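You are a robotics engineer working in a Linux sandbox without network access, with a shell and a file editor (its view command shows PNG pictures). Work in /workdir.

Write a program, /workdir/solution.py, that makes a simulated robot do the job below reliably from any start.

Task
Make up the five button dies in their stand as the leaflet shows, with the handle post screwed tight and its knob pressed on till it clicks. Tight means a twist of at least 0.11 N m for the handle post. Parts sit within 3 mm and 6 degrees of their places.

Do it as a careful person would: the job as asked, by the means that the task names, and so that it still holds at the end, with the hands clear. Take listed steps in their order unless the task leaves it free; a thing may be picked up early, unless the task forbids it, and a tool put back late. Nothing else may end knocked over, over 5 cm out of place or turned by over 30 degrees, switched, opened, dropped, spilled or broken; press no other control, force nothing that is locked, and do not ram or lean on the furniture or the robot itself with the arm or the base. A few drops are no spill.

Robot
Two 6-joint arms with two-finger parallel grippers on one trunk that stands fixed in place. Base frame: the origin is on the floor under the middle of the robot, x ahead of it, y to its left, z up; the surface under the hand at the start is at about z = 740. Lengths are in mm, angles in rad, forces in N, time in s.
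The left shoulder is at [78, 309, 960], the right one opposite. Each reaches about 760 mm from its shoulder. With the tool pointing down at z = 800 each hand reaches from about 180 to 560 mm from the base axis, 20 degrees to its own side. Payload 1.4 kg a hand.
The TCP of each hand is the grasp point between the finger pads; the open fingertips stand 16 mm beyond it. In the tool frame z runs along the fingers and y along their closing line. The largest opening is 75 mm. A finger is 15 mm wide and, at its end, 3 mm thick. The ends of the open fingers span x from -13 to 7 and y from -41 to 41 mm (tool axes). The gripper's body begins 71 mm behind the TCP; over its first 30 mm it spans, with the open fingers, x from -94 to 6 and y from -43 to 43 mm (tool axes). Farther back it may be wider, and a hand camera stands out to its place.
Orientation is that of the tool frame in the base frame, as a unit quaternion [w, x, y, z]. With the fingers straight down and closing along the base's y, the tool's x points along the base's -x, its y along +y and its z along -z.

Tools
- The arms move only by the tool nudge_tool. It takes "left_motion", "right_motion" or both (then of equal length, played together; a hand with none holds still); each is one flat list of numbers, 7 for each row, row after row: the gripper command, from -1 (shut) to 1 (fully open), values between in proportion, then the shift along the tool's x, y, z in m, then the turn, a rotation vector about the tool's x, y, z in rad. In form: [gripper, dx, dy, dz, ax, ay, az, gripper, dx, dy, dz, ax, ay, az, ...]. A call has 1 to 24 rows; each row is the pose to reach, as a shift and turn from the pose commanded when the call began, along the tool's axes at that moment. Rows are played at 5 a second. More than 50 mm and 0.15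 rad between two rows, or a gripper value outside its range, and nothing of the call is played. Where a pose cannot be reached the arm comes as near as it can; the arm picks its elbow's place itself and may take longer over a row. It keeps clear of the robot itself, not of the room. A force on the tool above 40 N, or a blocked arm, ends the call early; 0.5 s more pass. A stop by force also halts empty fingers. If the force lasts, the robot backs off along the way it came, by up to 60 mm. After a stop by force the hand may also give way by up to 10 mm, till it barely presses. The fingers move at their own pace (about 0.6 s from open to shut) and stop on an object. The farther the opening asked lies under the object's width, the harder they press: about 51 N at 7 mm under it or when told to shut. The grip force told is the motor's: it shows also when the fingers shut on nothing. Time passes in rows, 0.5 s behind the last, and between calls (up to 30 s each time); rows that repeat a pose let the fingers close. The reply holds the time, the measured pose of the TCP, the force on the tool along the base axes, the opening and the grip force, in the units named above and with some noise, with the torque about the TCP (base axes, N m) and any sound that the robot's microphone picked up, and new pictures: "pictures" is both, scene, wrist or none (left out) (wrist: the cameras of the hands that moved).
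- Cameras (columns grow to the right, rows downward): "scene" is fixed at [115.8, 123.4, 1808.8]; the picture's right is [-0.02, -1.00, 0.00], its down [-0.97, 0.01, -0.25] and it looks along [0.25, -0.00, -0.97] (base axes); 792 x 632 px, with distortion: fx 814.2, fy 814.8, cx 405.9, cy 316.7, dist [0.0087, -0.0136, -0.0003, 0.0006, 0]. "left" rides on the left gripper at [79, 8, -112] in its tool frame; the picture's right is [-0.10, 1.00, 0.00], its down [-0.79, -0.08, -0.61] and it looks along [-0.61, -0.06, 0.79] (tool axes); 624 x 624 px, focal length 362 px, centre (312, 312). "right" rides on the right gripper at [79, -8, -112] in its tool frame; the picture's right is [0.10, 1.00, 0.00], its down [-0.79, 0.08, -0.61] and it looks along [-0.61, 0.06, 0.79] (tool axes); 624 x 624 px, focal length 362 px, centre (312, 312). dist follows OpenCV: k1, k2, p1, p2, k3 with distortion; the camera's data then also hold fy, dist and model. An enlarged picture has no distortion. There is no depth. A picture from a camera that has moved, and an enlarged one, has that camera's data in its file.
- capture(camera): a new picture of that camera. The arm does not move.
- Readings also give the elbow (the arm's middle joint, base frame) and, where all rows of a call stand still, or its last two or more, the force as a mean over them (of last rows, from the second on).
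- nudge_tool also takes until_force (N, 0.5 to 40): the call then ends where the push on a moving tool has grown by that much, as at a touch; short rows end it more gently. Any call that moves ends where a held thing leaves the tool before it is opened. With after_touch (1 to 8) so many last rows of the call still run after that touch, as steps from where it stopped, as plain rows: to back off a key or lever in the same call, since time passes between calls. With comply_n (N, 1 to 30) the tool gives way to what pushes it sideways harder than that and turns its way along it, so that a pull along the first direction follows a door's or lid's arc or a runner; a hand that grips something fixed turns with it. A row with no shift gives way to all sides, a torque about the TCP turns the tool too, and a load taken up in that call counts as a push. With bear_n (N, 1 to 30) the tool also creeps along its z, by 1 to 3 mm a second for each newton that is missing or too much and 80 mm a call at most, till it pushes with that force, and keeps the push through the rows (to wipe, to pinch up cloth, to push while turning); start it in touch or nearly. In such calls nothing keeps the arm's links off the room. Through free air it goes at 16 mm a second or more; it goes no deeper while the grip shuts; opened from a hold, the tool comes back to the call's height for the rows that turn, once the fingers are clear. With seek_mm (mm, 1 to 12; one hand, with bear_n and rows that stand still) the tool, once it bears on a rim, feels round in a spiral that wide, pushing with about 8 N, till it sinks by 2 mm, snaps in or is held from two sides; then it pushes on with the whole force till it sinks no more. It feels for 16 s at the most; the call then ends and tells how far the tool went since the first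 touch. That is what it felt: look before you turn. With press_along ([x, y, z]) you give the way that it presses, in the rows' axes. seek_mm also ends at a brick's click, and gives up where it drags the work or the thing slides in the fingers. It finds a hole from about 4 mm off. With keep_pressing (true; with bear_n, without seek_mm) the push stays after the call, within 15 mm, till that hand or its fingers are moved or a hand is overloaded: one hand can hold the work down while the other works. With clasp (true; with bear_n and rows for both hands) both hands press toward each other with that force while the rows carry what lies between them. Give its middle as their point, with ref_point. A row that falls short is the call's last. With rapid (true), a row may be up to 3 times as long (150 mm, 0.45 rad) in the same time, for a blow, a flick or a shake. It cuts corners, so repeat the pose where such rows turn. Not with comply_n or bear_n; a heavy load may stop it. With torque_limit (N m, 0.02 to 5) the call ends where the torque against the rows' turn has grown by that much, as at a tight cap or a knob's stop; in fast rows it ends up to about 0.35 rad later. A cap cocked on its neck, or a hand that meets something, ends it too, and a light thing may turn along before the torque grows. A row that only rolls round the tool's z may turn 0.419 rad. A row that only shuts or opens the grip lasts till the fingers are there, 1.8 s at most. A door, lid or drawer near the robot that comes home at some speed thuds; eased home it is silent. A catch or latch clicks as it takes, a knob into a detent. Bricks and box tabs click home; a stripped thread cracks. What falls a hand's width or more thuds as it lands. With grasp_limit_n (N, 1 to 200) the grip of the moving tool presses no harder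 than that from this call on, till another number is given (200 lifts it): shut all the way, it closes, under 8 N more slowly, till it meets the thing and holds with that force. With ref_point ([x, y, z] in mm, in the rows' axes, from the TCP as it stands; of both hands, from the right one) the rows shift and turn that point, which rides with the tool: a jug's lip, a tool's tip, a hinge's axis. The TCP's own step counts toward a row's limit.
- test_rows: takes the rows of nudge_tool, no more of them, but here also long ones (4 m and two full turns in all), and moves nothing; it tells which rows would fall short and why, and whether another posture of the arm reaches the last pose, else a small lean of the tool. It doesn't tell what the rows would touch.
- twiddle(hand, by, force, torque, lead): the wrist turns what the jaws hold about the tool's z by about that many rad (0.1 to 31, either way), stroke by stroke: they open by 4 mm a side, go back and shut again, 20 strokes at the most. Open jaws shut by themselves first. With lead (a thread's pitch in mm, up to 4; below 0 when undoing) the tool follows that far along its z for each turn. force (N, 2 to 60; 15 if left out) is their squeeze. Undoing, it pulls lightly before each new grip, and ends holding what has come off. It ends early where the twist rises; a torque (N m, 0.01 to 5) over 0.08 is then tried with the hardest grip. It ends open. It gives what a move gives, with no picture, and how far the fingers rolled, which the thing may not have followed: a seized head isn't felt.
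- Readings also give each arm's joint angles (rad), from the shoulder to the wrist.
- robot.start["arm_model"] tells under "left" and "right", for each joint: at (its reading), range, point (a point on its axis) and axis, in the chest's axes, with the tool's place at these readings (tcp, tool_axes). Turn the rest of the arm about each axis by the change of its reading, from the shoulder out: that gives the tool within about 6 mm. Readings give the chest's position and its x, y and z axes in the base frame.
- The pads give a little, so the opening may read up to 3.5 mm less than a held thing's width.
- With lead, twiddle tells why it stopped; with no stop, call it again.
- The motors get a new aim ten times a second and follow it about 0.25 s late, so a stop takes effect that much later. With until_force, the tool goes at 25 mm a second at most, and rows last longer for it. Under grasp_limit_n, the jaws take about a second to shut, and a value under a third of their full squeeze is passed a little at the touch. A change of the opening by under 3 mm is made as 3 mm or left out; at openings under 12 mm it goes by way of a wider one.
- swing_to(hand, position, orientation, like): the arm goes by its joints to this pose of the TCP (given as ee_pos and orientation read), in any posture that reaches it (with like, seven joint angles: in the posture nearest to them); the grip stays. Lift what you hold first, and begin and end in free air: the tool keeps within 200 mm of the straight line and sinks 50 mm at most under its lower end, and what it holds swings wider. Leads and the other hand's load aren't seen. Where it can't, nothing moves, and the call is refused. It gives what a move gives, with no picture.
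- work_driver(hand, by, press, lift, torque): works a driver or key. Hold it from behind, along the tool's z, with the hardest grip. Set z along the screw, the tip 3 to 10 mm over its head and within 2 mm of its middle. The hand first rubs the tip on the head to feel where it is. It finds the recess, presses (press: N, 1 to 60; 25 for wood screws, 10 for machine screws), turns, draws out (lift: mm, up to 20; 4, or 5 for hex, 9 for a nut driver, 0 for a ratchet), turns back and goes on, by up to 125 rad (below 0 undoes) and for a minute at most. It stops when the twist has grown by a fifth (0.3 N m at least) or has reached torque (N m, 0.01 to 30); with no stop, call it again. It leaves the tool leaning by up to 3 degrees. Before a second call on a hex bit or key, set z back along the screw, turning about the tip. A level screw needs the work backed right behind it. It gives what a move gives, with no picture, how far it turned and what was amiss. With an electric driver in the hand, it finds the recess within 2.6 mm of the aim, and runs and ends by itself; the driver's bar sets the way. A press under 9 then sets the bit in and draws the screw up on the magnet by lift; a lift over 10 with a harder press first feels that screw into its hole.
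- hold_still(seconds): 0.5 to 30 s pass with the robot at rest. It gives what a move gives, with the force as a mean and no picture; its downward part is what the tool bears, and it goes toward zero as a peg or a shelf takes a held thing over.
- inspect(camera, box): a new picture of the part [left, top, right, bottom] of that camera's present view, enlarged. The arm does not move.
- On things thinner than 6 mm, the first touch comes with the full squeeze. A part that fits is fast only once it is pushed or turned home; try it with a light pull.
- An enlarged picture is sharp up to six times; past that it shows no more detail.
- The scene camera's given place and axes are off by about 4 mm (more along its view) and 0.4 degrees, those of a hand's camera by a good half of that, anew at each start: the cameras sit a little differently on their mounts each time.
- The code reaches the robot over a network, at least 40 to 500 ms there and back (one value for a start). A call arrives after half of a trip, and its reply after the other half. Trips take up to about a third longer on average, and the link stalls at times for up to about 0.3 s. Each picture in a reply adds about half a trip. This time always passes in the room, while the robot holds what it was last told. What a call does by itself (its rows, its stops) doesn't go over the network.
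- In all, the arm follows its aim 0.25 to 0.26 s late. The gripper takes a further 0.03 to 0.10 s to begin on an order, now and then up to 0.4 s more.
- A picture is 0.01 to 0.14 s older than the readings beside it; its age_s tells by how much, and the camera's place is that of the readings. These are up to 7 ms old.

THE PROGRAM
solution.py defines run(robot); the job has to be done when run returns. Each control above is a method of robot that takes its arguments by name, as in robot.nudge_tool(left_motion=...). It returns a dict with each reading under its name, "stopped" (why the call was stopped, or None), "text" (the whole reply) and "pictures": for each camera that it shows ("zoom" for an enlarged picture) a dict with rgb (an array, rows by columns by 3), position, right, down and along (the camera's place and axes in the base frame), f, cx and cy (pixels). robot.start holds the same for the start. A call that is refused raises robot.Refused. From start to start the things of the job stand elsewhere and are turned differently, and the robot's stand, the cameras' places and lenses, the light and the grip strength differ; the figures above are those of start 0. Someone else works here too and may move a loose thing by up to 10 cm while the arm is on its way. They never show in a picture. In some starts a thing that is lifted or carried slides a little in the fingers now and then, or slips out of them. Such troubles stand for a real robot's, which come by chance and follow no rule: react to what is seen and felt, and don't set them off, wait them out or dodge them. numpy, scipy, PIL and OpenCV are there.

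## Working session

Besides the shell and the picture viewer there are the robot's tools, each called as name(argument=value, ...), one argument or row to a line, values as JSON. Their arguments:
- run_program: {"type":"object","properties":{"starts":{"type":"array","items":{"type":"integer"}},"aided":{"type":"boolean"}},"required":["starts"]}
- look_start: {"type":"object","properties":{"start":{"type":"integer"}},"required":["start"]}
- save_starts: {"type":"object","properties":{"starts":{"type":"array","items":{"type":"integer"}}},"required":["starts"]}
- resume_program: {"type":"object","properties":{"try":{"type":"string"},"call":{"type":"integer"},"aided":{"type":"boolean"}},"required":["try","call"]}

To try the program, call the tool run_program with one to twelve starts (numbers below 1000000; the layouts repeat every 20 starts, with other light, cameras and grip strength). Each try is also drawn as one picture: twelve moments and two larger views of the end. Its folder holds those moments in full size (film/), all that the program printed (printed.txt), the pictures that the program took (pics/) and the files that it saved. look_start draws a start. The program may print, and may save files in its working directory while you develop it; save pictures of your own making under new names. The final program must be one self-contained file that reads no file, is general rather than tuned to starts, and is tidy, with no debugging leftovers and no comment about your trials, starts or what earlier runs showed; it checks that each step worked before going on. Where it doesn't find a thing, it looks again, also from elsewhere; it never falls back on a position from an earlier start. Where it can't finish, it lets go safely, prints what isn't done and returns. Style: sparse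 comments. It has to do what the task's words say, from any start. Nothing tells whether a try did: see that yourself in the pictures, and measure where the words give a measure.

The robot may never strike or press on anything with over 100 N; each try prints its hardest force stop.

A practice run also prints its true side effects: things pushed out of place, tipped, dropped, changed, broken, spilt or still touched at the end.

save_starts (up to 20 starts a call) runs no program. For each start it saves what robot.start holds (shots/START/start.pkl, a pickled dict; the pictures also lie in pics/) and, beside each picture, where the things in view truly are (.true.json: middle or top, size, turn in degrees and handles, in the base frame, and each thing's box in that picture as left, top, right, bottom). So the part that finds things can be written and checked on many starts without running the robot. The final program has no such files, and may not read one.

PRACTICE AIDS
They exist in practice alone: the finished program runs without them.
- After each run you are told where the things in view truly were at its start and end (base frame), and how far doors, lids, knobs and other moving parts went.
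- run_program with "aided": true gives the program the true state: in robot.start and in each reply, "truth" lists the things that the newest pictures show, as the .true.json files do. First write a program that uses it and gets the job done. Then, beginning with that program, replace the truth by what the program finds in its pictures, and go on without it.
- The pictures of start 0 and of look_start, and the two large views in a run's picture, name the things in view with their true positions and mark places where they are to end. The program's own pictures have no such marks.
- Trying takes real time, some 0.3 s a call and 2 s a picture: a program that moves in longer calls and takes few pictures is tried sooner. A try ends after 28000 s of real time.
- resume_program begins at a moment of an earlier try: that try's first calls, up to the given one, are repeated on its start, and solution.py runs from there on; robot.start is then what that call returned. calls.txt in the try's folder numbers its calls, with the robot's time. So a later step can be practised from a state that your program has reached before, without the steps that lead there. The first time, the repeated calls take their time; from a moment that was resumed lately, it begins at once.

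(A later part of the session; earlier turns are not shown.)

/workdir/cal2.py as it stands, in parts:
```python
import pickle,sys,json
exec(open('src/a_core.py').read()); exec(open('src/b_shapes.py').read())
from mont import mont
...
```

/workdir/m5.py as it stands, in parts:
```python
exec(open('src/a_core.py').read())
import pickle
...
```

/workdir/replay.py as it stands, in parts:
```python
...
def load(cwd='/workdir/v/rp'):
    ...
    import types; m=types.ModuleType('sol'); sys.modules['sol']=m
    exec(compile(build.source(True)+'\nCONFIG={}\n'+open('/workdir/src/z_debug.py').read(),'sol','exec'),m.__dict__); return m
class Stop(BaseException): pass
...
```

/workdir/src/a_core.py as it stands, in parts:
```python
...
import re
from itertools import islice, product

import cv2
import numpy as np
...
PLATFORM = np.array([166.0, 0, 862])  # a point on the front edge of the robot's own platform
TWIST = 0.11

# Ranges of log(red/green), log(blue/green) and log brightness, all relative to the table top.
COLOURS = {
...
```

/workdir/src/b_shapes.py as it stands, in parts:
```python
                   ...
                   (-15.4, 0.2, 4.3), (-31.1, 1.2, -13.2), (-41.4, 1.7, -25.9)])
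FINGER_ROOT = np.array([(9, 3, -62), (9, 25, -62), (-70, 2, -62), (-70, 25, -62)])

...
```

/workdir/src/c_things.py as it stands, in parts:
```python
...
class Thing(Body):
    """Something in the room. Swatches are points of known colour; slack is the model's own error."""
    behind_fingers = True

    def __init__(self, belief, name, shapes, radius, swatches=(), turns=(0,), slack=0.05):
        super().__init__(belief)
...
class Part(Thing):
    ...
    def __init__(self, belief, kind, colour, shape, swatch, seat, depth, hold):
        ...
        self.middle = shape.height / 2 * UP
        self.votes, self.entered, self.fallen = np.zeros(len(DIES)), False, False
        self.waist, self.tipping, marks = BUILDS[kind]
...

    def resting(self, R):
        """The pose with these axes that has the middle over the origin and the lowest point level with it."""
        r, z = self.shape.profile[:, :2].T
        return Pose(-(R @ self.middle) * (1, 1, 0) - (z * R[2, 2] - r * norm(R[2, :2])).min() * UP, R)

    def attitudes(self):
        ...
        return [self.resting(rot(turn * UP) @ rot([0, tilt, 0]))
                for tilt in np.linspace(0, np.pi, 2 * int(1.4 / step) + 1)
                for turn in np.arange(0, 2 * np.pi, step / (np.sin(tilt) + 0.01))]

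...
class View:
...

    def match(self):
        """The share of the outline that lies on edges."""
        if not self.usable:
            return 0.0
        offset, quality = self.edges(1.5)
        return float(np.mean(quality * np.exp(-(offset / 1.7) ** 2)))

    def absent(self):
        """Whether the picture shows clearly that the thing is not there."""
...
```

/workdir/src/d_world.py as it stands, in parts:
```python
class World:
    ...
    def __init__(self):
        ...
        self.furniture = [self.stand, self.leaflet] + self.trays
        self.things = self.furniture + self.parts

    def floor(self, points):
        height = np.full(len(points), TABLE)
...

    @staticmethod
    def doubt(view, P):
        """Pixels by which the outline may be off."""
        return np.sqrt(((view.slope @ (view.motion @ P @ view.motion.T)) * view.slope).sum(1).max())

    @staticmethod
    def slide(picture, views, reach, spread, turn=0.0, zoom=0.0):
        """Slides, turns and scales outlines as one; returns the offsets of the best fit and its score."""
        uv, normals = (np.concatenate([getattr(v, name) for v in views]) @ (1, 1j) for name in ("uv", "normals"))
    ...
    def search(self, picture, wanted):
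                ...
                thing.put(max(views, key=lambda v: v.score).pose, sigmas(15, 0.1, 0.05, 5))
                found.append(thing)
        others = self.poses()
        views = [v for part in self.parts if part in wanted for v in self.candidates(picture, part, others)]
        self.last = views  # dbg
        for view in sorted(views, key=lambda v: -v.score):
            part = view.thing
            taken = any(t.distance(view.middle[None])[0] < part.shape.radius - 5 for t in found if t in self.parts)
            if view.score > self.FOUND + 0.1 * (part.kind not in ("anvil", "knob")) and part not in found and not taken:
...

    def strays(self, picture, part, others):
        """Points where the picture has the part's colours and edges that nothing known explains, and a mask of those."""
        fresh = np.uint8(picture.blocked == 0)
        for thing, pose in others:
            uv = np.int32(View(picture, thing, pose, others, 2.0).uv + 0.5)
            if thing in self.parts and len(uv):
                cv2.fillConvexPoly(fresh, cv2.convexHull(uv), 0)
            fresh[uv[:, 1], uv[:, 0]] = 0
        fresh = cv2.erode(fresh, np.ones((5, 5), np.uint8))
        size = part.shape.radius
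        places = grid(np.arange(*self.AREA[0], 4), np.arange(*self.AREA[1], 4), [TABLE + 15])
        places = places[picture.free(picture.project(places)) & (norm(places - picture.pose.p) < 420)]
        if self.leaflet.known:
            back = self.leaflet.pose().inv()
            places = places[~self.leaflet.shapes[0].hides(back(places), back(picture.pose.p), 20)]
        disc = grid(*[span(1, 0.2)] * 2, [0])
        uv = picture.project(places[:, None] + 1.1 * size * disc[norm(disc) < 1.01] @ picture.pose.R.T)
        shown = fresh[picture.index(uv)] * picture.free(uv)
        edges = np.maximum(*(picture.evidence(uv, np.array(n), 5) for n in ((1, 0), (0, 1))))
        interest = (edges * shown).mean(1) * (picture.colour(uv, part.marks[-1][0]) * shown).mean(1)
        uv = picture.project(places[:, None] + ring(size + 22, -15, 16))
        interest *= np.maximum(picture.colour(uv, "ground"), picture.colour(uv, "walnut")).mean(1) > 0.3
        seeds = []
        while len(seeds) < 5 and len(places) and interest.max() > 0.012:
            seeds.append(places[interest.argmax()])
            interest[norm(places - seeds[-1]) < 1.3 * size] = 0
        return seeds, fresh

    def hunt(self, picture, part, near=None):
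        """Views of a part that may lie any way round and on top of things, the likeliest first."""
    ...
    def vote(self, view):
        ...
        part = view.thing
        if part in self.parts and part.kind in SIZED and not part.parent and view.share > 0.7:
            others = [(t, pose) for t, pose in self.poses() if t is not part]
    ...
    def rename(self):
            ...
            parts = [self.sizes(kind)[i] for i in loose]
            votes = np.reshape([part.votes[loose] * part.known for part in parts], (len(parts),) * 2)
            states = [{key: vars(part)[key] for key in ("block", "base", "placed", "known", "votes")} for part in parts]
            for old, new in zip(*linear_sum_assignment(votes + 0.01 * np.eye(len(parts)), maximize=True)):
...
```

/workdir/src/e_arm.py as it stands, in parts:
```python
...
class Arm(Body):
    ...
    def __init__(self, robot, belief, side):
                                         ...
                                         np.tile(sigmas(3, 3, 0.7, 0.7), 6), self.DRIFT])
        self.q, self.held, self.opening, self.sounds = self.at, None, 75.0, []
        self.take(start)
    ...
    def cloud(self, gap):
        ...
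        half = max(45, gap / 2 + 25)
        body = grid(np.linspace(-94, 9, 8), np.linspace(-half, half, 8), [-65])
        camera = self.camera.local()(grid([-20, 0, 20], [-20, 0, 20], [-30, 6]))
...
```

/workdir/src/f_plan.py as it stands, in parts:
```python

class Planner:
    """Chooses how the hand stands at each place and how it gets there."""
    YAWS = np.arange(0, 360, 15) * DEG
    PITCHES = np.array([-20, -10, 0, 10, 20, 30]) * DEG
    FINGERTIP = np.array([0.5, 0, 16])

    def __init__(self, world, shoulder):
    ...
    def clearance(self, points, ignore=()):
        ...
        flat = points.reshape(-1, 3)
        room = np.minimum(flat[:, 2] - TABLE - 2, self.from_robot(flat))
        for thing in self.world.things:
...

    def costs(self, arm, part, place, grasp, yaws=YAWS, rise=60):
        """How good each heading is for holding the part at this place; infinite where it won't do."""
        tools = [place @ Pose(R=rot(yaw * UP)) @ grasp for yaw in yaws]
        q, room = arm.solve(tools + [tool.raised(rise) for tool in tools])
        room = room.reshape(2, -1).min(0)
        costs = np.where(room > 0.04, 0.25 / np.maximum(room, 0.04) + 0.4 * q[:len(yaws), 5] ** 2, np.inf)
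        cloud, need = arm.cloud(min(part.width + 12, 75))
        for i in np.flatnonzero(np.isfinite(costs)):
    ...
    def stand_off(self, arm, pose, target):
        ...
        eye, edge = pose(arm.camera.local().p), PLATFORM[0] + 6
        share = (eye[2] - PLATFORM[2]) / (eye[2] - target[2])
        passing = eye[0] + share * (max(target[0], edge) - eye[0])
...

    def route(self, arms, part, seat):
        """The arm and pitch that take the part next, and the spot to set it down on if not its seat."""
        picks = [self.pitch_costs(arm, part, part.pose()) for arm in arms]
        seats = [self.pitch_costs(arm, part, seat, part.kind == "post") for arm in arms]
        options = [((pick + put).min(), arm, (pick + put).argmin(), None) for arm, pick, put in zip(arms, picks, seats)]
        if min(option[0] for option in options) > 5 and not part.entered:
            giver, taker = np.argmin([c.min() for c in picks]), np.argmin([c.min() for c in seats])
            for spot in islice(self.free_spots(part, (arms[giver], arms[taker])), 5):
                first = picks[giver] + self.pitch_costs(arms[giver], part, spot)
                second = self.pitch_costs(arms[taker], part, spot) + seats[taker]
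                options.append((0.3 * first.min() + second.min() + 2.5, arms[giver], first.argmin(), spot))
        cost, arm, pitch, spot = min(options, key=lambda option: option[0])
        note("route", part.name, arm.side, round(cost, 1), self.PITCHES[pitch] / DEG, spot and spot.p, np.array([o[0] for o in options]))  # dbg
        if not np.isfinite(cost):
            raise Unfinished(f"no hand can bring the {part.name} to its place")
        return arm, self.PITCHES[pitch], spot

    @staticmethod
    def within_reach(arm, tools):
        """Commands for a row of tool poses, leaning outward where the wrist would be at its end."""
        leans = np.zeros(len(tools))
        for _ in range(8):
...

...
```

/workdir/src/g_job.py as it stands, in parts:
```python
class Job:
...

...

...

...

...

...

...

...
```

View /workdir/v/c.jpg

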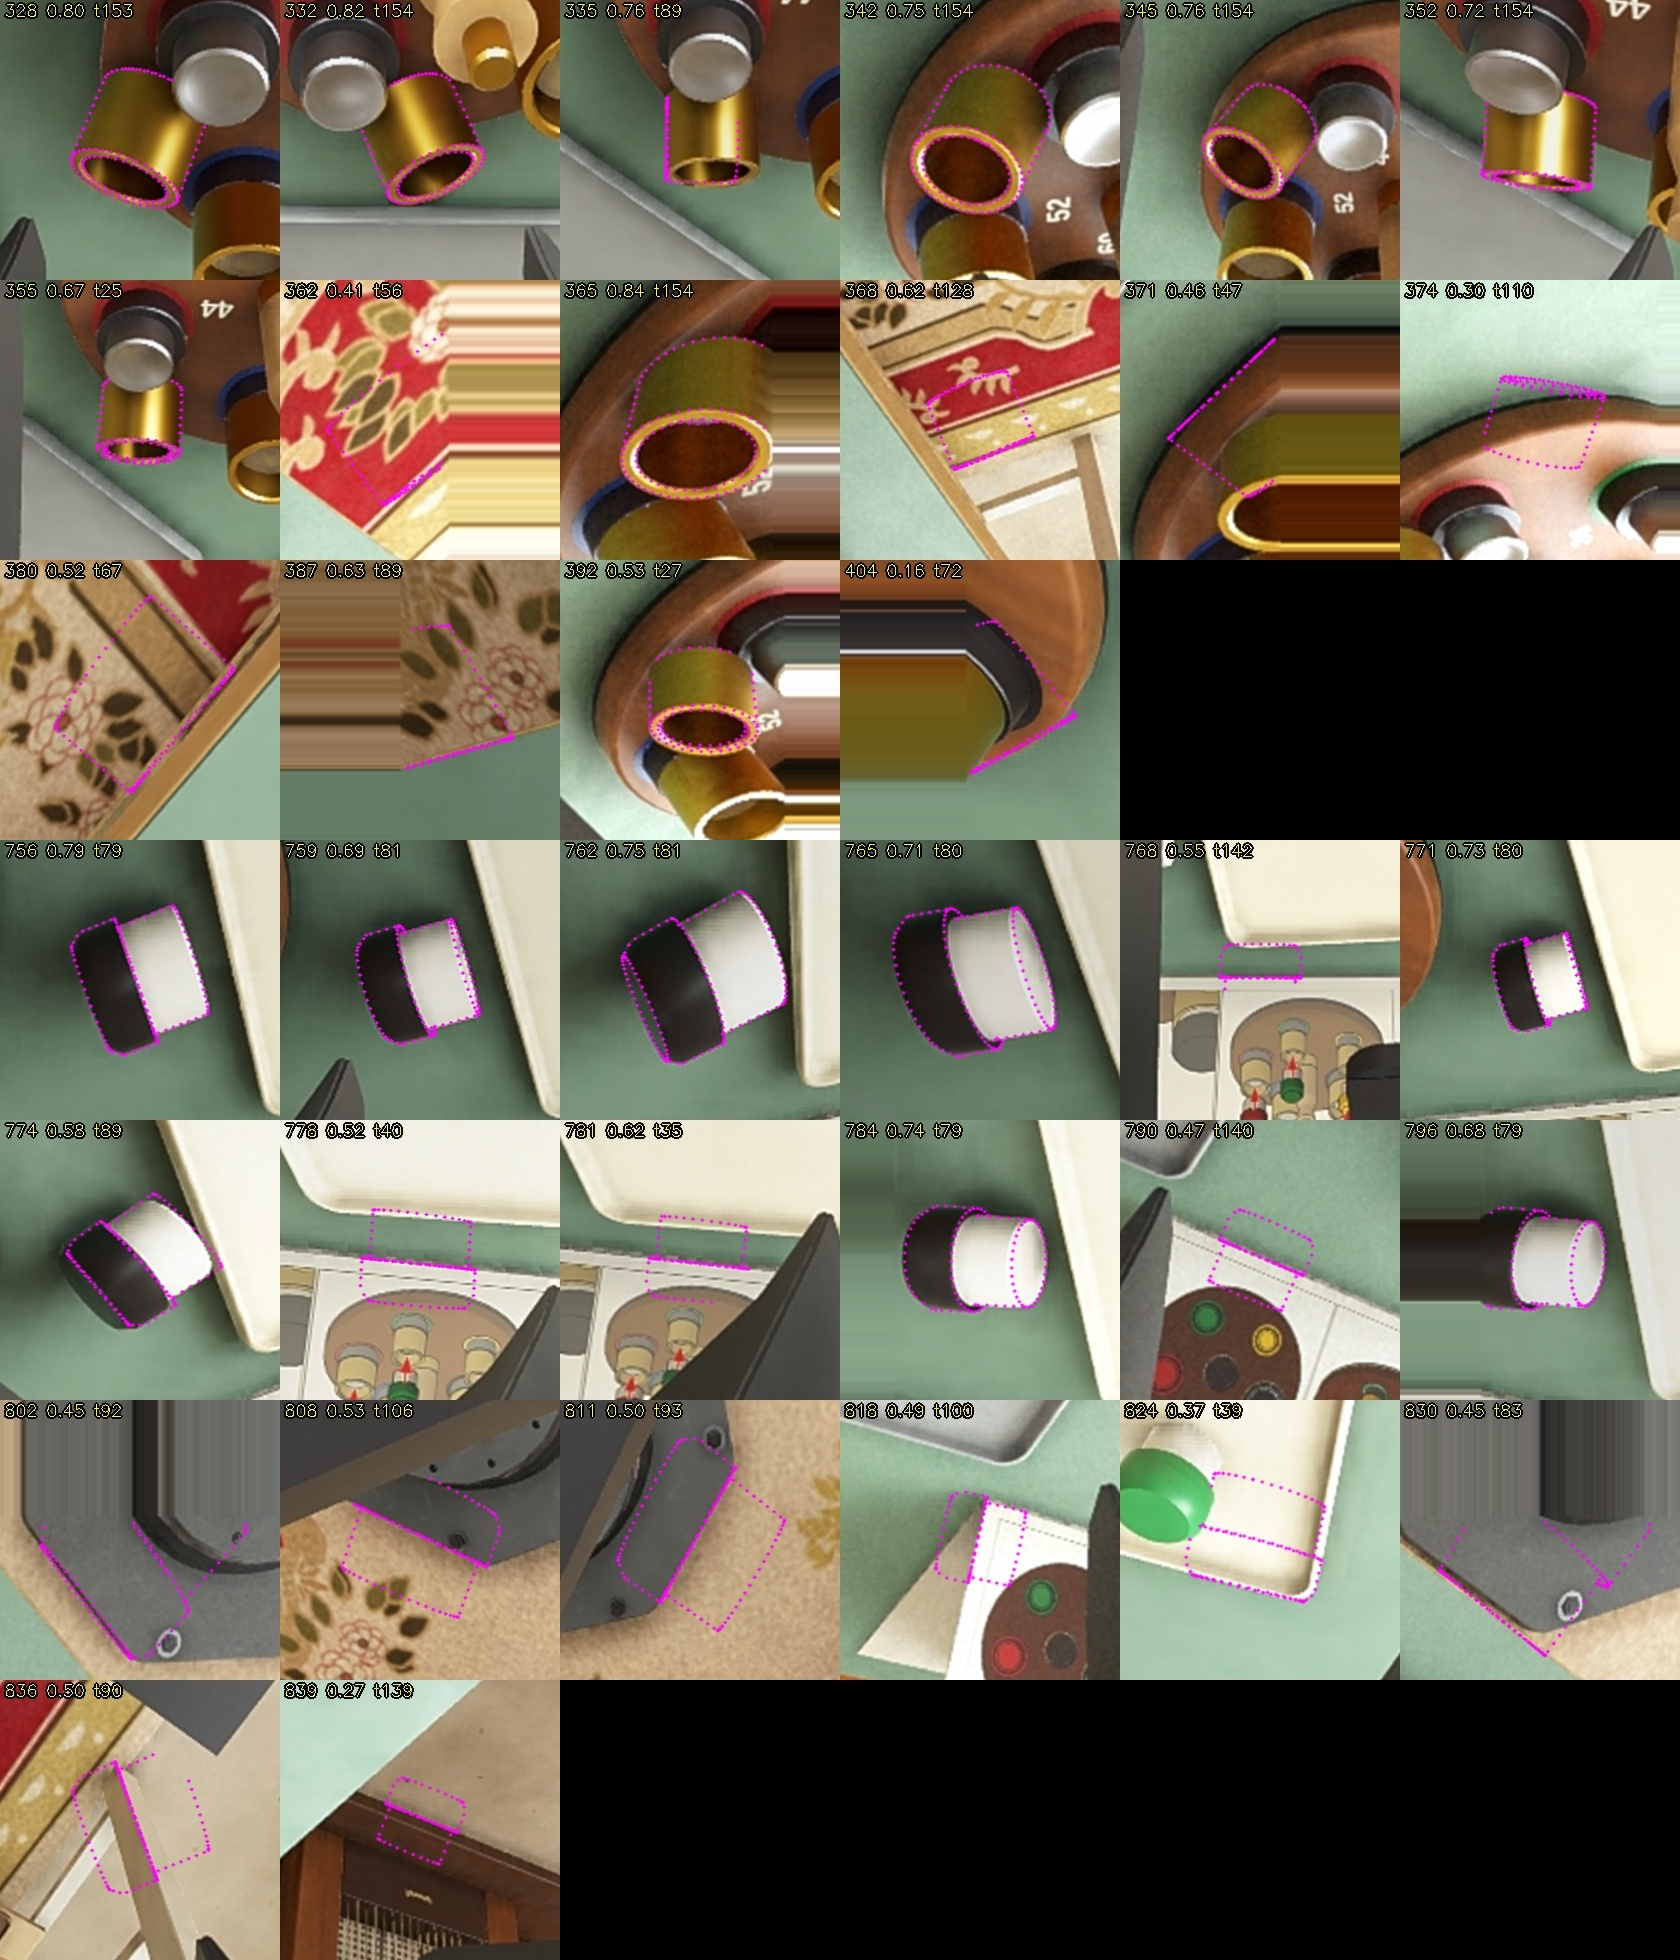

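```bash
cd /workdir && python3 - <<'E'
from ed import *
# ---- things
sub('c_things.py','''    behind_fingers = True

''','''    behind_fingers, fallen = True, False

''','self.votes, self.entered, self.fallen = np.zeros(len(DIES)), False, False','self.votes, self.entered, self.lean = np.zeros(len(DIES)), False, None',
'''    def resting(self, R):
        """The pose with these axes that has the middle over the origin and the lowest point level with it."""
        r, z = self.shape.profile[:, :2].T
        return Pose(-(R @ self.middle) * (1, 1, 0) - (z * R[2, 2] - r * norm(R[2, :2])).min() * UP, R)
''','''    def extent(self, way):
        """How far the part reaches from its foot in a direction given in its own frame."""
        r, z = self.shape.profile[:, :2].T
        return (z * way[2] + r * norm(way[:2])).max()

    def breadth(self, grasp):
        return self.shape.height if abs(grasp.R[2, 1]) > 0.7 else 2 * self.shape.radius

    def rise(self, tool):
        """The lift that takes the fingertips well above the part."""
        return self.pose().p[2] + self.extent(self.pose().R[2]) - tool(FINGERTIP)[2] + 14

    def resting(self, R):
        """The pose with these axes that has the middle over the origin and the lowest point level with it."""
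        return Pose(self.extent(-R[2]) * UP - (R @ self.middle) * (1, 1, 0), R)

    def lose(self):
        self.attach(None)
        self.known, self.fallen = False, True
''',
'''                for tilt in np.linspace(0, np.pi, 2 * int(1.4 / step) + 1)
''','''                for tilt in np.linspace(0, np.pi, 2 * int(1.4 / step) + 1) if self.kind != "sleeve" or tilt < 1.6
''',
'''    def match(self):
        """The share of the outline that lies on edges."""
        if not self.usable:
            return 0.0
        offset, quality = self.edges(1.5)
        return float(np.mean(quality * np.exp(-(offset / 1.7) ** 2)))
''','''    def even(self):
        """Weights that count a stretch once where several lines fall together."""
        return 1 / np.exp(-(norm(self.uv[:, None] - self.uv) / 5) ** 2).sum(1)

    def match(self, weights=None):
        """The share of the outline that lies on edges."""
        if not self.usable:
            return 0.0
        offset, quality = self.edges(1.5)
        return float(np.average(quality * np.exp(-(offset / 1.7) ** 2), weights=weights))
''')
sub('b_shapes.py','FINGER_ROOT = ','FINGERTIP = np.array([0.5, 0, 16])\nFINGER_ROOT = ')
# ---- world
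method('d_world.py','strays','''
    def strays(self, picture, part, others):
        """Points with the part's colour and with edges that no known thing explains; and the unexplained pixels."""
        fresh = np.uint8(picture.blocked == 0)
        for thing, pose in others:
            uv = np.int32(View(picture, thing, pose, others, 2.0).uv + 0.5)
            if thing in self.parts and len(uv):
                cv2.fillConvexPoly(fresh, cv2.convexHull(uv), 0)
            fresh[uv[:, 1], uv[:, 0]] = 0
        fresh, size = cv2.erode(fresh, np.ones((5, 5), np.uint8), borderValue=0), part.shape.radius
        places = grid(np.arange(*self.AREA[0], 4), np.arange(*self.AREA[1], 4), [TABLE + 15])
        places = places[picture.free(picture.project(places)) & (norm(places - picture.pose.p) < 420)]
        uv = picture.project(places[:, None] + ring(size + 22, -15, 16))
        ground = picture.colour(uv, "table" if all(t.known for t in self.trays) else "ground").mean(1) > 0.35
        places = places[ground | (self.floor(places) > TABLE) | (self.stand.distance(places) < 50)]
        if self.leaflet.known:
            back = self.leaflet.pose().inv()
            places = places[~self.leaflet.shapes[0].hides(back(places), back(picture.pose.p), 20)]
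        disc = grid(*[span(1, 0.2)] * 2, [0])
        uv = picture.project(places[:, None] + 1.1 * size * disc[norm(disc) < 1.01] @ picture.pose.R.T)
        shown = fresh[picture.index(uv)]
        edges = np.maximum(*(picture.evidence(uv, np.array(n), 5) for n in ((1, 0), (0, 1))))
        interest = (edges * shown).mean(1) * (picture.colour(uv, part.marks[-1][0]) * shown).mean(1)
        seeds = []
        while len(seeds) < 5 and len(places) and interest.max() > 0.012:
            seeds.append(places[interest.argmax()])
            interest[norm(places - seeds[-1]) < 1.3 * size] = 0
        return seeds, fresh
''')
method('d_world.py','hunt','''
    def guesses(self, picture, part, seed, fresh):
        """A few unlike poses in which the part would look like the picture around a point."""
        size, tries = part.radius * picture.scale(seed), []
        shifts = grid(*[span(0.75 * size, 0.05 * size + 1)] * 2)
        shelves = [z for z in (TABLE + 24, TABLE + 48) if self.stand.distance(picture.on_ray(seed, z + 15)[None])[0] < 35]
        for floor, attitude in product([self.floor(seed[None])[0]] + shelves, part.attitudes()):
            height = floor + attitude(part.middle)[2]
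            view = View(picture, part, attitude.moved(picture.on_ray(seed, height) - attitude(part.middle)), (), 7.0, True)
            tints, weights = view.tint(shifts), view.even()
            likely = np.flatnonzero(tints >= tints.max() - 0.2)
            uv = view.uv + shifts[likely, None]
            shown = fresh[picture.index(uv)] * weights
            scores = (picture.evidence(uv, view.normals[None], 5) * shown).sum(1)
            scores *= tints[likely] / np.maximum(shown.sum(1), 0.75 * weights.sum() + 0.1)
            middle = view.middle + picture.pose.R[:, :2] @ shifts[likely[scores.argmax()]] / view.scale
            tries.append((scores.max(), floor, view.pose.moved(picture.on_ray(middle, height) - view.middle)))
        taken = []
        for _, floor, pose in sorted(tries, key=lambda t: -t[0]):
            if len(taken) < 8 + 3 * len(shelves) and all(z != floor or p.R[:, 2] @ pose.R[:, 2] < 0.88 for z, p in taken):
                taken.append((floor, pose))
        return [pose for _, pose in taken]

    def hunt(self, picture, part, near=None):
        """Views of a part that may lie any way round, also on the stand; the likeliest come first."""
        others = [(t, pose) for t, pose in self.poses() if t is not part]
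        seeds, fresh = self.strays(picture, part, others)
        if near is not None:
            seeds = [near] + [seed for seed in seeds if norm(seed - near) < 70]
        views = []
        for pose in (pose for seed in seeds for pose in self.guesses(picture, part, seed, fresh)):
            for _ in range(2):
                view = self.settle(picture, part, pose, others, sigmas(1.8, 0.5, 4, 4))
                pose = view.pose
            if view.usable and not self.ruled_out(view):
                share = view.share * fresh[picture.index(view.uv)].mean()
                view.score = view.match(view.even()) * min(1, 0.15 + 1.2 * share) * view.tint(np.zeros((1, 2)))[0]
                views.append(view)
        return sorted(views, key=lambda v: -v.score)

    def ruled_out(self, view):
        return any(norm(view.middle - point) < 8 for point in self.empty)
''')
sub('c_things.py','''    def absent(self):''','''    def tint(self, shifts):
        """How well a part's colours show with its outline shifted by these pixels."""
        shares = [self.picture.colour(self.picture.project(self.pose(points)) + shifts[:, None], name).mean(1)
                  for name, points in self.thing.marks]
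        return np.minimum(1, 0.35 + np.min(shares, 0) + 0.3 * np.mean(shares, 0))

    def absent(self):''')
sub('d_world.py','''        self.things = self.furniture + self.parts
''','''        self.things = self.furniture + self.parts
        self.empty = []  # points where the fingers found nothing
''','''                found.append(thing)
        others = self.poses()
''','''                found.append(thing)
        for part in (p for p in self.parts if found and p.known and not p.parent and not p.fallen):
            foot = part.pose().p[None]
            if abs(self.floor(foot)[0] - foot[0, 2]) > 2.5 or (self.stand.known and self.stand.distance(foot + 10 * UP) < 0):
                part.known, wanted = False, wanted + [part]
        others = self.poses()
''','''            taken = any(t.distance(''','''            taken = self.ruled_out(view) or any(t.distance(''',
'part.kind in SIZED and not part.parent and view.share > 0.7','part.kind in SIZED and not (part.parent or part.fallen) and view.share > 0.7',
'part.votes[loose] * part.known for','part.votes[loose] * (part.known or part.fallen) for',
'''            states = [{key: vars(part)[key] for key in ("block", "base", "placed", "known", "votes")} for part in parts]''',
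'''            keys = "block", "base", "placed", "known", "fallen", "votes"
            states = [{key: getattr(part, key) for key in keys} for part in parts]''')
sub('e_arm.py','np.linspace(-half, half, 8), [-65])','np.linspace(-half, half, 8), [-69])','self.q, self.held, self.opening, self.sounds = self.at, None, 75.0, []','self.q, self.held, self.opening, self.sounds, self.seen = self.at, None, 75.0, [], None',
'''        picture.mask_platform()
        return picture''','''        picture.mask_platform()
        self.seen = picture
        return picture''')
# ---- planner
sub('f_plan.py','''    FINGERTIP = np.array([0.5, 0, 16])
''','''    LEANS = np.array([-40, -35, -25, -10, 5, 20, 32, 40, 45, 50]) * DEG
''','flat[:, 2] - TABLE - 2','flat[:, 2] - self.world.floor(flat) - 2',
'''        share = (eye[2] - PLATFORM[2]) / (eye[2] - target[2])''','''        share = max(eye[2] - PLATFORM[2], 0) / max(eye[2] - target[2], 1)''',
'''        if arm.held:
            body = [ring(arm.held.shape.radius, z, 10) for z in (0, arm.held.shape.height / 2)]''','''        if arm.held:
            body = [ring(arm.held.shape.radius, z, 10) for z in np.linspace(0, arm.held.shape.height, 4)]''',
'abs(q[5] - arm.q[5]) > 0.2','norm(near.minus(start)[3:]) > 0.2',
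'''

class Planner:''','''

class Step(NamedTuple):
    """One carry: to the seat, or to a spot, where a fallen part is let go at a lean of the hand."""
    arm: Arm
    grasp: Pose
    spot: Pose = None
    lean: float = None
    yaws: np.ndarray = YAWS


class Planner:''','    YAWS = np.arange(0, 360, 15) * DEG\n','')
sub('a_core.py','TWIST = 0.11\n','TWIST = 0.11\nYAWS = np.arange(0, 360, 15) * DEG\n','from itertools import islice, product\n','from itertools import islice, product\nfrom typing import NamedTuple\n')
method('f_plan.py','grasp','''
    @staticmethod
    def grasp(part, pitch):
        """The tool's pose in the part's frame; at a steep pitch the fingers reach past its waist."""
        if abs(pitch) < 33 * DEG:
            return Pose(part.hold * UP, tool_axes(0, pitch)) @ Pose(-FINGERTIP)
        return Pose(part.waist * UP, tool_axes(0, pitch)) @ Pose(6 * UP - FINGERTIP)
''')
sub('f_plan.py','yaws=YAWS, rise=60):','yaws=YAWS, rise=60, width=None):','''        q, room = arm.solve(tools + [tool.raised(rise) for tool in tools])
        room = room.reshape(2, -1).min(0)
''','''        level = np.array([tool.R[2, 2] < -0.6 and abs(tool.R[2, 1]) < 0.22 for tool in tools])
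        if not level.any() or arm.radius(place.p) > 720:
            return np.full(len(yaws), np.inf)
        q, room = arm.solve(tools + [tool.raised(rise) for tool in tools])
        room = room.reshape(2, -1).min(0) * level
''','arm.cloud(min(part.width + 12, 75))','arm.cloud(min((width or part.width) + 12, 75))')
method('f_plan.py','route','''
    def route(self, arms, part, seat):
        """The next step of a part that stands, or None; it is handed over by way of a spot where that is better."""
        picks = [self.pitch_costs(arm, part, part.pose()) for arm in arms]
        seats = [self.pitch_costs(arm, part, seat, part.kind == "post") for arm in arms]
        options = [((pick + put).min(), arm, (pick + put).argmin(), None) for arm, pick, put in zip(arms, picks, seats)]
        if min(option[0] for option in options) > 5 and not part.entered:
            giver, taker = np.argmin([c.min() for c in picks]), np.argmin([c.min() for c in seats])
            for spot in islice(self.free_spots(part, (arms[giver], arms[taker])), 5):
                first = picks[giver] + self.pitch_costs(arms[giver], part, spot)
                second = self.pitch_costs(arms[taker], part, spot) + seats[taker]
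                options.append((0.3 * first.min() + second.min() + 2.5, arms[giver], first.argmin(), spot))
        cost, arm, pitch, spot = min(options, key=lambda option: option[0])
        note("route", part.name, arm.side, round(cost, 1), self.PITCHES[pitch] / DEG, spot and spot.p, np.array([o[0] for o in options]))  # dbg
        if np.isfinite(cost):
            return Step(arm, self.grasp(part, self.PITCHES[pitch]), spot)

    def turnings(self, arms, part):
        """Yields the ways to take a fallen part and let it go standing or lying, with their costs so far."""
        grasps = [self.grasp(part, pitch) for pitch in np.arange(-180, 180, 5) * DEG]
        if part.shape.height < 50:
            grasps += [Pose(part.middle, rot([side * np.pi / 2, 0, 0])) @ Pose(5 * UP - FINGERTIP) for side in (1, -1)]
        for arm, grasp in product(arms, grasps):
            cost = self.costs(arm, part, part.pose(), grasp, width=part.breadth(grasp)).min()
            for lean in self.LEANS if np.isfinite(cost) else ():
                rest = part.resting(tool_axes(0, lean) @ grasp.R.T)
                if rest.tilt() <= part.tipping:
                    yield cost + 2 * (rest.tilt() / part.tipping) ** 2, Step(arm, grasp, None, lean), rest
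                elif -8 * DEG < rest.tilt() - np.pi / 2 < 16 * DEG:
                    yield cost + 12 + ((rest.tilt() - np.pi / 2) / 0.15) ** 2, Step(arm, grasp, None, lean), rest

    def righting(self, arms, part):
        """The step that stands a fallen part up or lays it so that the next one can; or None."""
        spots = {arm: list(islice(self.free_spots(part, [arm]), 10)) for arm in arms}
        least, best = np.inf, None
        for cost, step, rest in sorted(self.turnings(arms, part), key=lambda turning: turning[0])[:60]:
            lying = part.resting(Pose().facing(rest.R[:, 2] * (1, 1, 0)).R)
            upturns = [lying @ self.grasp(part, 50 * DEG), lying @ Pose(R=rot(np.pi * UP)) @ self.grasp(part, -45 * DEG)]
            for spot in spots[step.arm]:
                if cost + 1.5 > least:
                    break
                total = cost + self.costs(step.arm, part, spot, rest @ step.grasp, width=part.breadth(step.grasp))
                if rest.tilt() > 1 and total.min() < least:
                    total += np.min([self.costs(step.arm, part, spot, g) for g in upturns] + [np.full(len(YAWS), 25)], 0)
                if total.min() < least:
                    least, best = total.min(), step._replace(spot=spot, yaws=YAWS[total < total.min() + 1.5])
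        if best: note("righting", part.name, best.arm.side, round(least, 1), "pitch", np.arctan2(best.grasp.R[0, 2], -best.grasp.R[2, 2]) / DEG, "width", part.breadth(best.grasp), "lean", best.lean / DEG, best.spot.p, best.yaws / DEG)  # dbg
        return best
''')
# ---- job
s=open('/workdir/src/g_job.py').read().replace('self.planner.YAWS','YAWS').replace('planner.YAWS','YAWS').replace('self.planner.FINGERTIP','FINGERTIP'); open('/workdir/src/g_job.py','w').write(s)
sub('g_job.py','[t for t in self.missing() if t is not world.leaflet]','[t for t in self.missing() if t is not world.leaflet and not t.fallen]',
'''    def park(self, arm):
        turn = np.copysign(40 * DEG, arm.points[0, 1])''','''    def park(self, arm, turn=40 * DEG):
        turn *= np.sign(arm.points[0, 1])''',
'''        if self.missing(world.furniture):
            for arm in self.arms:
                self.park(arm)
            self.overview()
''','''        for turn in (40 * DEG, 85 * DEG, 0):
            if self.missing(world.furniture):
                for arm in self.arms:
                    self.park(arm, turn)
                self.overview()
''')
method('g_job.py','slid','''
    def slid(self, arm, view):
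        """Tests whether the held part has slid down in the fingers; returns the view that fits better."""
        world, part = self.world, view.thing
        tries = [world.settle(view.picture, part, view.pose.raised(-drop), world.poses(), sigmas(0.15, 1.2, 0.4, 0.4))
                 for drop in np.arange(0, min(part.shape.height - part.hold, 30), 2.5)]
        best = max(tries, key=View.match)
        if best.match() < view.match() + (0.1 if view.middle[2] - best.middle[2] > 1.2 else 0.25):
            return view
        note("SLID", view.match(), best.match(), best.pose.minus(view.pose))  # dbg
        part.put(arm.pose().inv() @ best.pose, sigmas(0.8, 1, 1.5, 1.5), arm)
        return (world.align(view.picture, arm.camera, [part], together=False) or [best])[0]
''')
method('g_job.py','find','''
    def find(self, things):
        """Looks from one place after another until these things are known."""
        world = self.world
        sweep = [np.array([x, y, TABLE]) for y in (100, 260, 420, 580, -60, -220, -380) for x in (220, 380, 520)]
        for lap, (distance, turn) in enumerate(((165, 0.0), (125, 0.8), (125, -0.8))):
            spots = [t.pose().p for t in self.missing(things) if t.placed]
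            rest = [t.pose()([x, y, 0]) for t in world.trays if t.known for x in (-80, 80) for y in (-50, 50)] + sweep
            for spot in spots + (sorted(rest, key=lambda p: norm(p - spots[0])) if spots else rest):
                if not self.missing(things):
                    return
                if arm := self.view(spot, distance, turn):
                    self.look(arm)
                    for part in self.missing(things):
                        if part in world.parts and self.stand.known and not part.known and (part.fallen or lap):
                            self.trace(arm, part)
        if self.missing(things):
            raise Unfinished("not found: " + ", ".join(t.name for t in self.missing(things)))

    def trace(self, arm, part):
        """Hunts for a fallen part in the last picture and takes it as found where closer looks agree."""
        world = self.world

        def support(view, views):
            cosines = [v.pose.R[:, 2] @ view.pose.R[:, 2] for v in views]
            alike = [v for v, c in zip(views, np.abs(cosines) if part.kind == "sleeve" else cosines)
                     if c > 0.93 and norm(v.middle - view.middle) < 12]
            return max([v.score for v in alike] + [0.3])

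        hunts, turns = [world.hunt(arm.seen, part)], [0.0, -0.8, 0.8]
        while True:
            scored = [(np.mean([support(v, views) for views in hunts]) + 0.01 * v.score, v) for v in sum(hunts, [])]
            score, best = max(scored, key=lambda pair: pair[0], default=(0, None))
            if best: show("hunt", arm.seen, hunts[-1][:1]); note("hunt", part.name, score, best.middle, best.pose.R[:, 2], [round(v.score, 2) for v in hunts[-1][:4]])  # dbg
            if score < 0.47 or (len(hunts) > 2 and score > 0.55) or not turns:
                break
            if arm := self.view(best.middle, 100, turns.pop()) or arm:
                self.look(arm)
                hunts.append(world.hunt(arm.seen, part, best.middle))
        if score >= 0.47 and not part.known:
            axis = best.pose.R[:, 2] * (-1 if part.kind == "sleeve" and best.pose.tilt() > np.pi / 2 else 1)
            pose = Pose(best.middle).facing(axis) @ Pose(-part.middle)
            floor = world.floor(pose.p[None])[0]
            part.fallen = pose.tilt() > 6 * DEG or pose.p[2] > floor + 4
            if part.fallen:
                part.put(pose, sigmas(4, 2.5, 4, 4))
            else:
                part.put(Pose(np.r_[best.middle[:2], floor]), sigmas(4, 0.15, 0.2, 0))
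            note("TRACED", part.name, pose.p, pose.tilt() / DEG, part.fallen)  # dbg
            self.look(arm)
''')
method('g_job.py','pick','''
    def pick(self, arm, part, grasp):
        planner, part.width = self.planner, part.breadth(grasp)
        arm.opening = min(part.width + 18, 75)
        for _ in range(4):
            costs = planner.costs(arm, part, part.pose(), grasp)
            if not np.isfinite(costs.min()):
                raise Mishap(f"no room to grasp the {part.name}")
            yaw = YAWS[costs.argmin()]
            turned = Pose(R=rot(yaw * UP)) @ grasp
            rise = part.rise(part.pose() @ turned)
            over = (part.pose() @ turned).raised(rise - 10).moved(10 * arm.slant(part.pose().p))
            aside = planner.stand_off(arm, over, part.pose().p + (-part.shape.radius, 0, part.hold))
            self.travel(arm, over.moved(aside).raised(min(aside[0], 10)))
            if self.look(arm).get(part, 0) < self.world.SEEN or not part.known:
                part.known = False
                raise Mishap(f"the {part.name} is not where it was")
            goal = part.pose() @ turned
            still_free = planner.costs(arm, part, part.pose(), grasp, [yaw])[0] < costs.min() + 3
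            if still_free and norm((goal.p + aside - arm.tool().p)[:2]) < 12:
                break
        else:
            raise Mishap(f"the hand did not get over the {part.name}")
        if not arm.ease(goal.raised(rise - (8 if aside.any() else 12)), goal, step=2.5, until_force=20):
            arm.shift(rise * UP)
            raise Mishap(f"the fingers met something at the {part.name}")
        note("at grasp off", arm.tool().minus(goal)[:3], "lag", arm.command.minus(arm.reading)[:3], aside[0])  # dbg
        self.take_hold(arm, part)
''')
method('g_job.py','in_hand','''
    def in_hand(self, arm):
        """The tool's pose over the place on which the held part is to rest, turned to heading 0."""
        part = arm.held
        grasp = part.pose().inv() @ arm.tool()
        if part.lean is not None:
            return part.resting(tool_axes(0, part.lean) @ grasp.R.T) @ grasp
        return Pose(R=rot(-heading(grasp.R) * UP)) @ grasp
''')
sub('g_job.py','''            part.put(Pose(part.pose().p * (1, 1, 0) + TABLE * UP), sigmas(50, 1, 1, 0))
            arm.held, part.known, part.behind_fingers = None, False, True
''','''            part.put(Pose(part.pose().p * (1, 1, 0) + TABLE * UP), sigmas(50, 1, 1, 0))
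            part.lose()
            arm.held, part.behind_fingers = None, True
''')
method('g_job.py','bring','''
    def bring(self, arm, place, height, yaws=YAWS):
        """Carries the held part to `height` over a place and looks; returns the hand's heading."""
        part, slide = arm.held, 15 * (arm.held.kind == "post")
        for _ in range(4):
            planned, grasp = place(), self.in_hand(arm)
            if part.lean is None:
                grasp = Pose(part.hold * UP, grasp.R) @ Pose(-FINGERTIP)
            else:
                grasp = grasp.raised(2)
            costs = self.planner.costs(arm, part, planned, grasp, yaws)
            if not np.isfinite(costs.min()):
                raise Mishap(f"no room to put the {part.name}")
            yaw = yaws[costs.argmin()]
            self.travel(arm, self.aim(arm, planned.raised(height + slide).moved(10 * arm.slant(planned.p)), yaw))
            self.look(arm)
            if not self.stand.known:
                raise Mishap("the stand is not where it was")
            note("in hand", (arm.tool().inv() @ part.pose())(part.hold * UP), (arm.tool().inv() @ part.pose()).R[:, 2])  # dbg
            still_free = self.planner.costs(arm, part, place(), grasp, [yaw])[0] < costs.min() + 3
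            if still_free and norm((self.aim(arm, place(), yaw).p - arm.tool().p)[:2]) < 12:
                return yaw
        raise Mishap(f"the {part.name} did not get over its place")
''')
sub('g_job.py','''        arm.held, part.behind_fingers = None, True
        arm.shift((part.shape.height - part.hold + 16) * UP)''','''        arm.held, part.behind_fingers = None, True
        arm.shift((part.rise(arm.tool()) + 2) * UP)''')
method('g_job.py','set_down','''
    def set_down(self, arm, spot, yaws=YAWS):
        part = arm.held
        yaw = self.bring(arm, lambda: spot, 6, yaws)
        arm.ease(self.aim(arm, spot.raised(5), yaw), until_force=20)
        self.lower(arm, arm.tool().p[2] - self.aim(arm, spot, yaw).p[2])
        note("set down", arm.tool().p - self.aim(arm, spot, yaw).p, part.pose().tilt() / DEG, arm.force)  # dbg
        self.check_hold(arm)
        self.let_go(arm, part)
        if part.lean is None:
            part.put(Pose(part.pose().p * (1, 1, 0) + spot.p[2] * UP), sigmas(2.5, 0.15, 0.2, 0))
            part.fallen = False
        else:
            part.lose()
''')
sub('g_job.py','''        self.lower(arm, part.pose().p[2] - self.world.floor(part.pose().p[None])[0])
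        self.let_go(arm, part)
''','''        self.lower(arm, part.pose().p[2] - part.extent(-part.pose().R[2]) - self.world.floor(part.pose().p[None])[0])
        self.let_go(arm, part)
        part.lose()
''','''        if fit < 0.5 and not part.entered:
            part.attach(None)
            part.known = False
''','''        if fit < 0.5 and not part.entered:
            part.lose()
''','''                    part.put(Pose(np.r_[pose.p[:2], part.seat[2]]), sigmas(0.25, 0.15, 0.4, 0), self.stand)
''','''                    part.put(Pose(np.r_[pose.p[:2], part.seat[2]]), sigmas(0.25, 0.15, 0.4, 0), self.stand)
                    part.fallen = False
''')
method('g_job.py','take_hold','''
    def take_hold(self, arm, part):
        """Shuts the fingers on a part that stands between them and sees how it sits."""
        world = self.world
        arm.grip(0)
        note("gap", arm.gap, part.width)  # dbg
        if part.kind in SIZED and part.width == 2 * part.shape.radius:
            part.votes += [4 * (abs(arm.gap + 1.2 - 2 * t.shape.radius) < 1.3) for t in world.sizes(part.kind)]
        if not -3.5 < arm.gap - part.width < 1.5:
            empty = arm.gap < 0.4 * part.width
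            arm.grip(min(part.width + 18, 75))
            arm.shift(part.rise(arm.tool()) * UP)
            if not part.parent:
                world.empty += [part.pose()(part.middle)] * empty
                part.known = not (empty or part.fallen)
            world.rename()
            raise Mishap(f"the fingers missed the {part.name}")
        arm.held, part.behind_fingers = part, False
        if part.parent is None:
            part.loosen(sigmas(1.8, 1, 3, 3) if part.fallen else sigmas(1.2, 0.2, 1.5, 0))
        self.look(arm)
        part.attach(arm)
        part.loosen(sigmas(0.15, 0.15, 0.4, 0.4))
        note("in hand", (arm.tool().inv() @ part.pose())(part.hold * UP), (arm.tool().inv() @ part.pose()).R[:, 2])  # dbg
''')
sub('g_job.py','def screw(self, arm, pitch):','def screw(self, arm, grasp):','        grasp, turned = self.planner.grasp(post, pitch), 0.0\n','        turned = 0.0\n','self.planner.shunned = []','self.planner.shunned, self.world.empty = [], []')
method('g_job.py','advance','''
    def advance(self, part):
        """Takes the part one step on; True once it sits in its place."""
        def from_seat():
            return norm((part.pose().p - self.seat(part).p)[:2])

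        self.find([self.stand])
        if part.placed and not part.known and from_seat() < 20 and self.seated(None, part) and part.kind not in FASTENED:
            return True
        self.find([part])
        part.entered, part.width = part.entered and from_seat() < 6, 2 * part.shape.radius
        step = self.planner.route(self.arms, part, self.seat(part)) or self.planner.righting(self.arms, part)
        if not step:
            part.lose()
            raise Mishap(f"no hand can take the {part.name}")
        arm, part.lean = step.arm, step.lean
        self.pick(arm, part, step.grasp)
        if step.spot:
            self.set_down(arm, step.spot, step.yaws)
            return False
        if part.kind == "post":
            self.screw(arm, step.grasp)
        elif part.kind == "knob":
            self.press_on(arm)
        else:
            self.drop_in(arm)
        return self.seated(arm, part)
''')
sub('z_debug.py','''    job.world.last = None
''','''    job.world.last = None
    for a in job.arms: a.seen = None
''',"""    _S['log'].append(('look',""","""    job = _S.get('job')
    if job and tag in ('left', 'right'):
        arm = job.arms[tag == 'right']
        _S['log'].append(('state', _S['n'], dict(n=_S['n'], side=tag, camera=(picture.pose.p, picture.pose.R), tool=(arm.tool().p, arm.tool().R), gap=arm.gap, tone=arm.tone,
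            poses={i: (t.pose().p, t.pose().R, t.known, t.parent is job.stand) for i, t in enumerate(job.world.things) if t.placed})))
    _S['log'].append(('look',""","""_run = run
""","""_run, _look = run, Job.look
def _looking(job, arm): _S['job'] = job; return _look(job, arm)
Job.look = _looking
""","""            w = job.world
""","""            w = job.world; w.__dict__.setdefault('empty', [])
""","'hold', 'turns')","'hold', 'turns', 'marks', 'waist', 'tipping')")
E
grep -n "YAWS\|FINGERTIP" src/*.py | cut -c1-120
(python3 x2.py 022_start34 s2 322 405 a.jpg > /tmp/o1 2>&1 & python3 x2.py 022_start34 p0 753 840 b.jpg > /tmp/o2 2>&1; wait); cat /tmp/o1 /tmp/o2 | cut -c1-110
```

```text
src/a_core.py:22:YAWS = np.arange(0, 360, 15) * DEG
src/b_shapes.py:132:FINGERTIP = np.array([0.5, 0, 16])
src/c_things.py:122:        return self.pose().p[2] + self.extent(self.pose().R[2]) - tool(FINGERTIP)[2] + 14
src/f_plan.py:9:    yaws: np.ndarray = YAWS
src/f_plan.py:40:            return Pose(part.hold * UP, tool_axes(0, pitch)) @ Pose(-FINGERTIP)
src/f_plan.py:41:        return Pose(part.waist * UP, tool_axes(0, pitch)) @ Pose(6 * UP - FINGERTIP)
src/f_plan.py:43:    def costs(self, arm, part, place, grasp, yaws=YAWS, rise=60, width=None):
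src/f_plan.py:139:            grasps += [Pose(part.middle, rot([side * np.pi / 2, 0, 0])) @ Pose(5 * UP - FINGERTIP) for
src/f_plan.py:161:                    total += np.min([self.costs(step.arm, part, spot, g) for g in upturns] + [np.full(
src/f_plan.py:163:                    least, best = total.min(), step._replace(spot=spot, yaws=YAWS[total < total.min() 
src/g_job.py:182:            yaw = YAWS[costs.argmin()]
src/g_job.py:224:    def bring(self, arm, place, height, yaws=YAWS):
src/g_job.py:230:                grasp = Pose(part.hold * UP, grasp.R) @ Pose(-FINGERTIP)
src/g_job.py:264:    def set_down(self, arm, spot, yaws=YAWS):
src/g_job.py:438:                self.swivel(arm, grasp, foot(), YAWS[costs.argmin()])
328 3.7s 0.77 0.75 [482.  -7. 784.] [ 0.32 -0.29  0.9 ] | 0.77 0.76 [481.  -7. 785.] [ 0.32 -0.29  0.9 ] | 0.7
332 2.6s 0.76 0.76 [481.  -8. 784.] [ 0.32 -0.29  0.9 ] | 0.73 0.72 [481.  -9. 784.] [ 0.34 -0.29  0.89] | 0.7
335 3.3s 0.70 0.69 [500. -26. 760.] [ 0.29 -0.26  0.92] | 0.65 0.63 [506. -31. 753.] [ 0.26 -0.23  0.94] | 0.6
342 3.1s 0.63 0.78 [481.  -7. 784.] [ 0.32 -0.28  0.9 ] | 0.51 0.46 [466. -27. 810.] [-0.37  0.88  0.3 ] | 0.5
345 2.7s 0.73 0.77 [481.  -7. 784.] [ 0.34 -0.29  0.9 ] | 0.71 0.77 [481.  -7. 784.] [ 0.33 -0.28  0.9 ] | 0.5
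352 3.5s 0.77 0.71 [483. -10. 783.] [ 0.33 -0.28  0.9 ] | 0.69 0.68 [501. -42. 761.] [ 0.38 -0.45  0.81] | 0.6
355 2.3s 0.65 0.65 [500. -29. 759.] [ 0.3  -0.26  0.92] | 0.65 0.67 [483. -10. 782.] [ 0.33 -0.28  0.9 ] | 0.6
362 2.1s 0.37 0.36 [286. -39. 769.] [0.04 0.93 0.36] | 0.34 0.32 [282. -45. 761.] [ 0.34 -0.68  0.65] | 0.30 0
365 3.2s 0.79 0.78 [481.  -7. 785.] [ 0.32 -0.28  0.9 ] | 0.61 0.60 [480.  -7. 785.] [ 0.27 -0.27  0.92] | 0.4
368 1.3s 0.49 0.60 [274. -41. 763.] [ 0.92 -0.    0.39] | 0.39 0.54 [274.  30. 764.] [ 0.92 -0.    0.39] | 0.3
371 2.5s 0.33 0.43 [482.  -8. 783.] [0.62 0.79 0.04] | 0.32 0.37 [473. -11. 761.] [0.29 0.94 0.17] | 0.32 0.59
374 2.1s 0.25 0.24 [423. -14. 760.] [0.22 0.29 0.93] | 0.22 0.24 [411.  -3. 763.] [0.73 0.57 0.37] | 0.22 0.21
380 1.6s 0.45 0.58 [274. 193. 764.] [ 0.91 -0.    0.41] | 0.35 0.52 [275.  13. 760.] [ 0.91 -0.01  0.41] | 0.3
384 0.3s 
387 1.3s 0.59 0.81 [288. 310. 755.] [1.   0.   0.01] | 0.47 0.49 [287.  99. 758.] [-1.    0.   -0.01] | 0.30 0
392 2.3s 0.51 0.45 [478.  -8. 782.] [-0.68 -0.72  0.11] | 0.47 0.67 [481.  -5. 783.] [ 0.43 -0.22  0.87] | 0.4
395 0.2s 
401 0.3s 
404 2.9s 0.18 0.46 [532. 131. 785.] [0.83 0.46 0.33] | 0.16 0.25 [531. 134. 783.] [ 0.25 -0.96  0.14] | 0.15 0
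756 2.9s 0.84 0.75 [552. 207. 761.] [ 0.02 -0.99  0.15] | 0.82 0.70 [550. 209. 763.] [ 0.05 -0.99  0.1 ] | 0.8
759 2.7s 0.78 0.69 [552. 208. 761.] [ 0.03 -0.99  0.14] | 0.77 0.68 [551. 208. 763.] [ 0.02 -0.99  0.15] | 0.6
762 3.1s 0.82 0.75 [552. 207. 761.] [ 0.02 -0.99  0.15] | 0.81 0.75 [552. 207. 761.] [ 0.02 -0.99  0.15] | 0.7
765 2.2s 0.76 0.71 [551. 208. 762.] [ 0.01 -0.98  0.17] | 0.76 0.70 [551. 208. 762.] [ 0.01 -0.99  0.17] | 0.4
768 4.1s 0.37 0.56 [651. 273. 770.] [ 0.63 -0.03  0.78] | 0.28 0.24 [637. 272. 765.] [0.39 0.01 0.92] | 0.28 0
771 2.6s 0.81 0.73 [548. 209. 765.] [ 0.02 -0.99  0.16] | 0.80 0.72 [551. 209. 762.] [ 0.03 -0.99  0.15] | 0.8
774 3.2s 0.64 0.58 [553. 211. 760.] [ 0.17 -0.99  0.01] | 0.64 0.58 [553. 211. 760.] [ 0.17 -0.99  0.01] | 0.6
778 2.0s 0.37 0.35 [698. 213. 767.] [ 0.23 -0.68 -0.7 ] | 0.36 0.34 [694. 224. 768.] [-0.28  0.33  0.9 ] | 0.3
781 2.0s 0.35 0.37 [696. 224. 767.] [ 0.49 -0.26 -0.84] | 0.33 0.39 [687. 214. 767.] [0.6  0.16 0.79] | 0.28 0
784 2.3s 0.74 0.74 [552. 208. 762.] [ 0.   -0.98  0.18] | 0.73 0.72 [550. 209. 764.] [-0.01 -0.98  0.18] | 0.7
790 4.4s 0.29 0.40 [686. -19. 762.] [ 0.42 -0.24  0.87] | 0.28 0.28 [ 580. -108.  768.] [-0.2   0.94  0.27] | 
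796 2.5s 0.71 0.68 [553. 206. 761.] [ 0.03 -0.98  0.18] | 0.60 0.64 [545. 209. 769.] [ 0.43 -0.84 -0.33] | 0.4
802 4.0s 0.34 0.29 [278. -69. 767.] [ 0.76  0.41 -0.51] | 0.31 0.30 [ 351. -106.  766.] [-1.   -0.03  0.01] | 
808 2.1s 0.16 0.25 [356. 253. 765.] [ 0.28 -0.84 -0.47] | 0.16 0.30 [359. 254. 768.] [-0.06 -0.95  0.31] | 0.1
811 3.4s 0.29 0.34 [342. -96. 768.] [-0.11 -0.24 -0.96] | 0.28 0.34 [337. -89. 771.] [ 0.25 -0.55 -0.8 ] | 0.2
818 2.6s 0.31 0.49 [673. -83. 766.] [ 0.29 -0.94 -0.19] | 0.25 0.29 [677. -47. 764.] [-0.21  0.88  0.42] | 0.2
824 2.7s 0.22 0.40 [599. 473. 767.] [0.64 0.04 0.77] | 0.19 0.59 [572. 696. 768.] [0.01 0.78 0.63] | 0.18 0.41
830 3.1s 0.41 0.58 [ 269. -116.  762.] [0.7  0.7  0.13] | 0.30 0.29 [ 280. -103.  763.] [-0.66 -0.75  0.02] | 
836 0.7s 0.15 0.25 [265. 421. 762.] [ 0.63  0.37 -0.68] | 0.09 0.24 [266. 421. 766.] [-0.73 -0.41  0.55] | 0.0
839 1.0s 0.11 0.38 [568. 699. 765.] [-0.   -0.81 -0.59] | 0.11 0.38 [568. 699. 765.] [-0.   -0.81 -0.59] | 0.1
```

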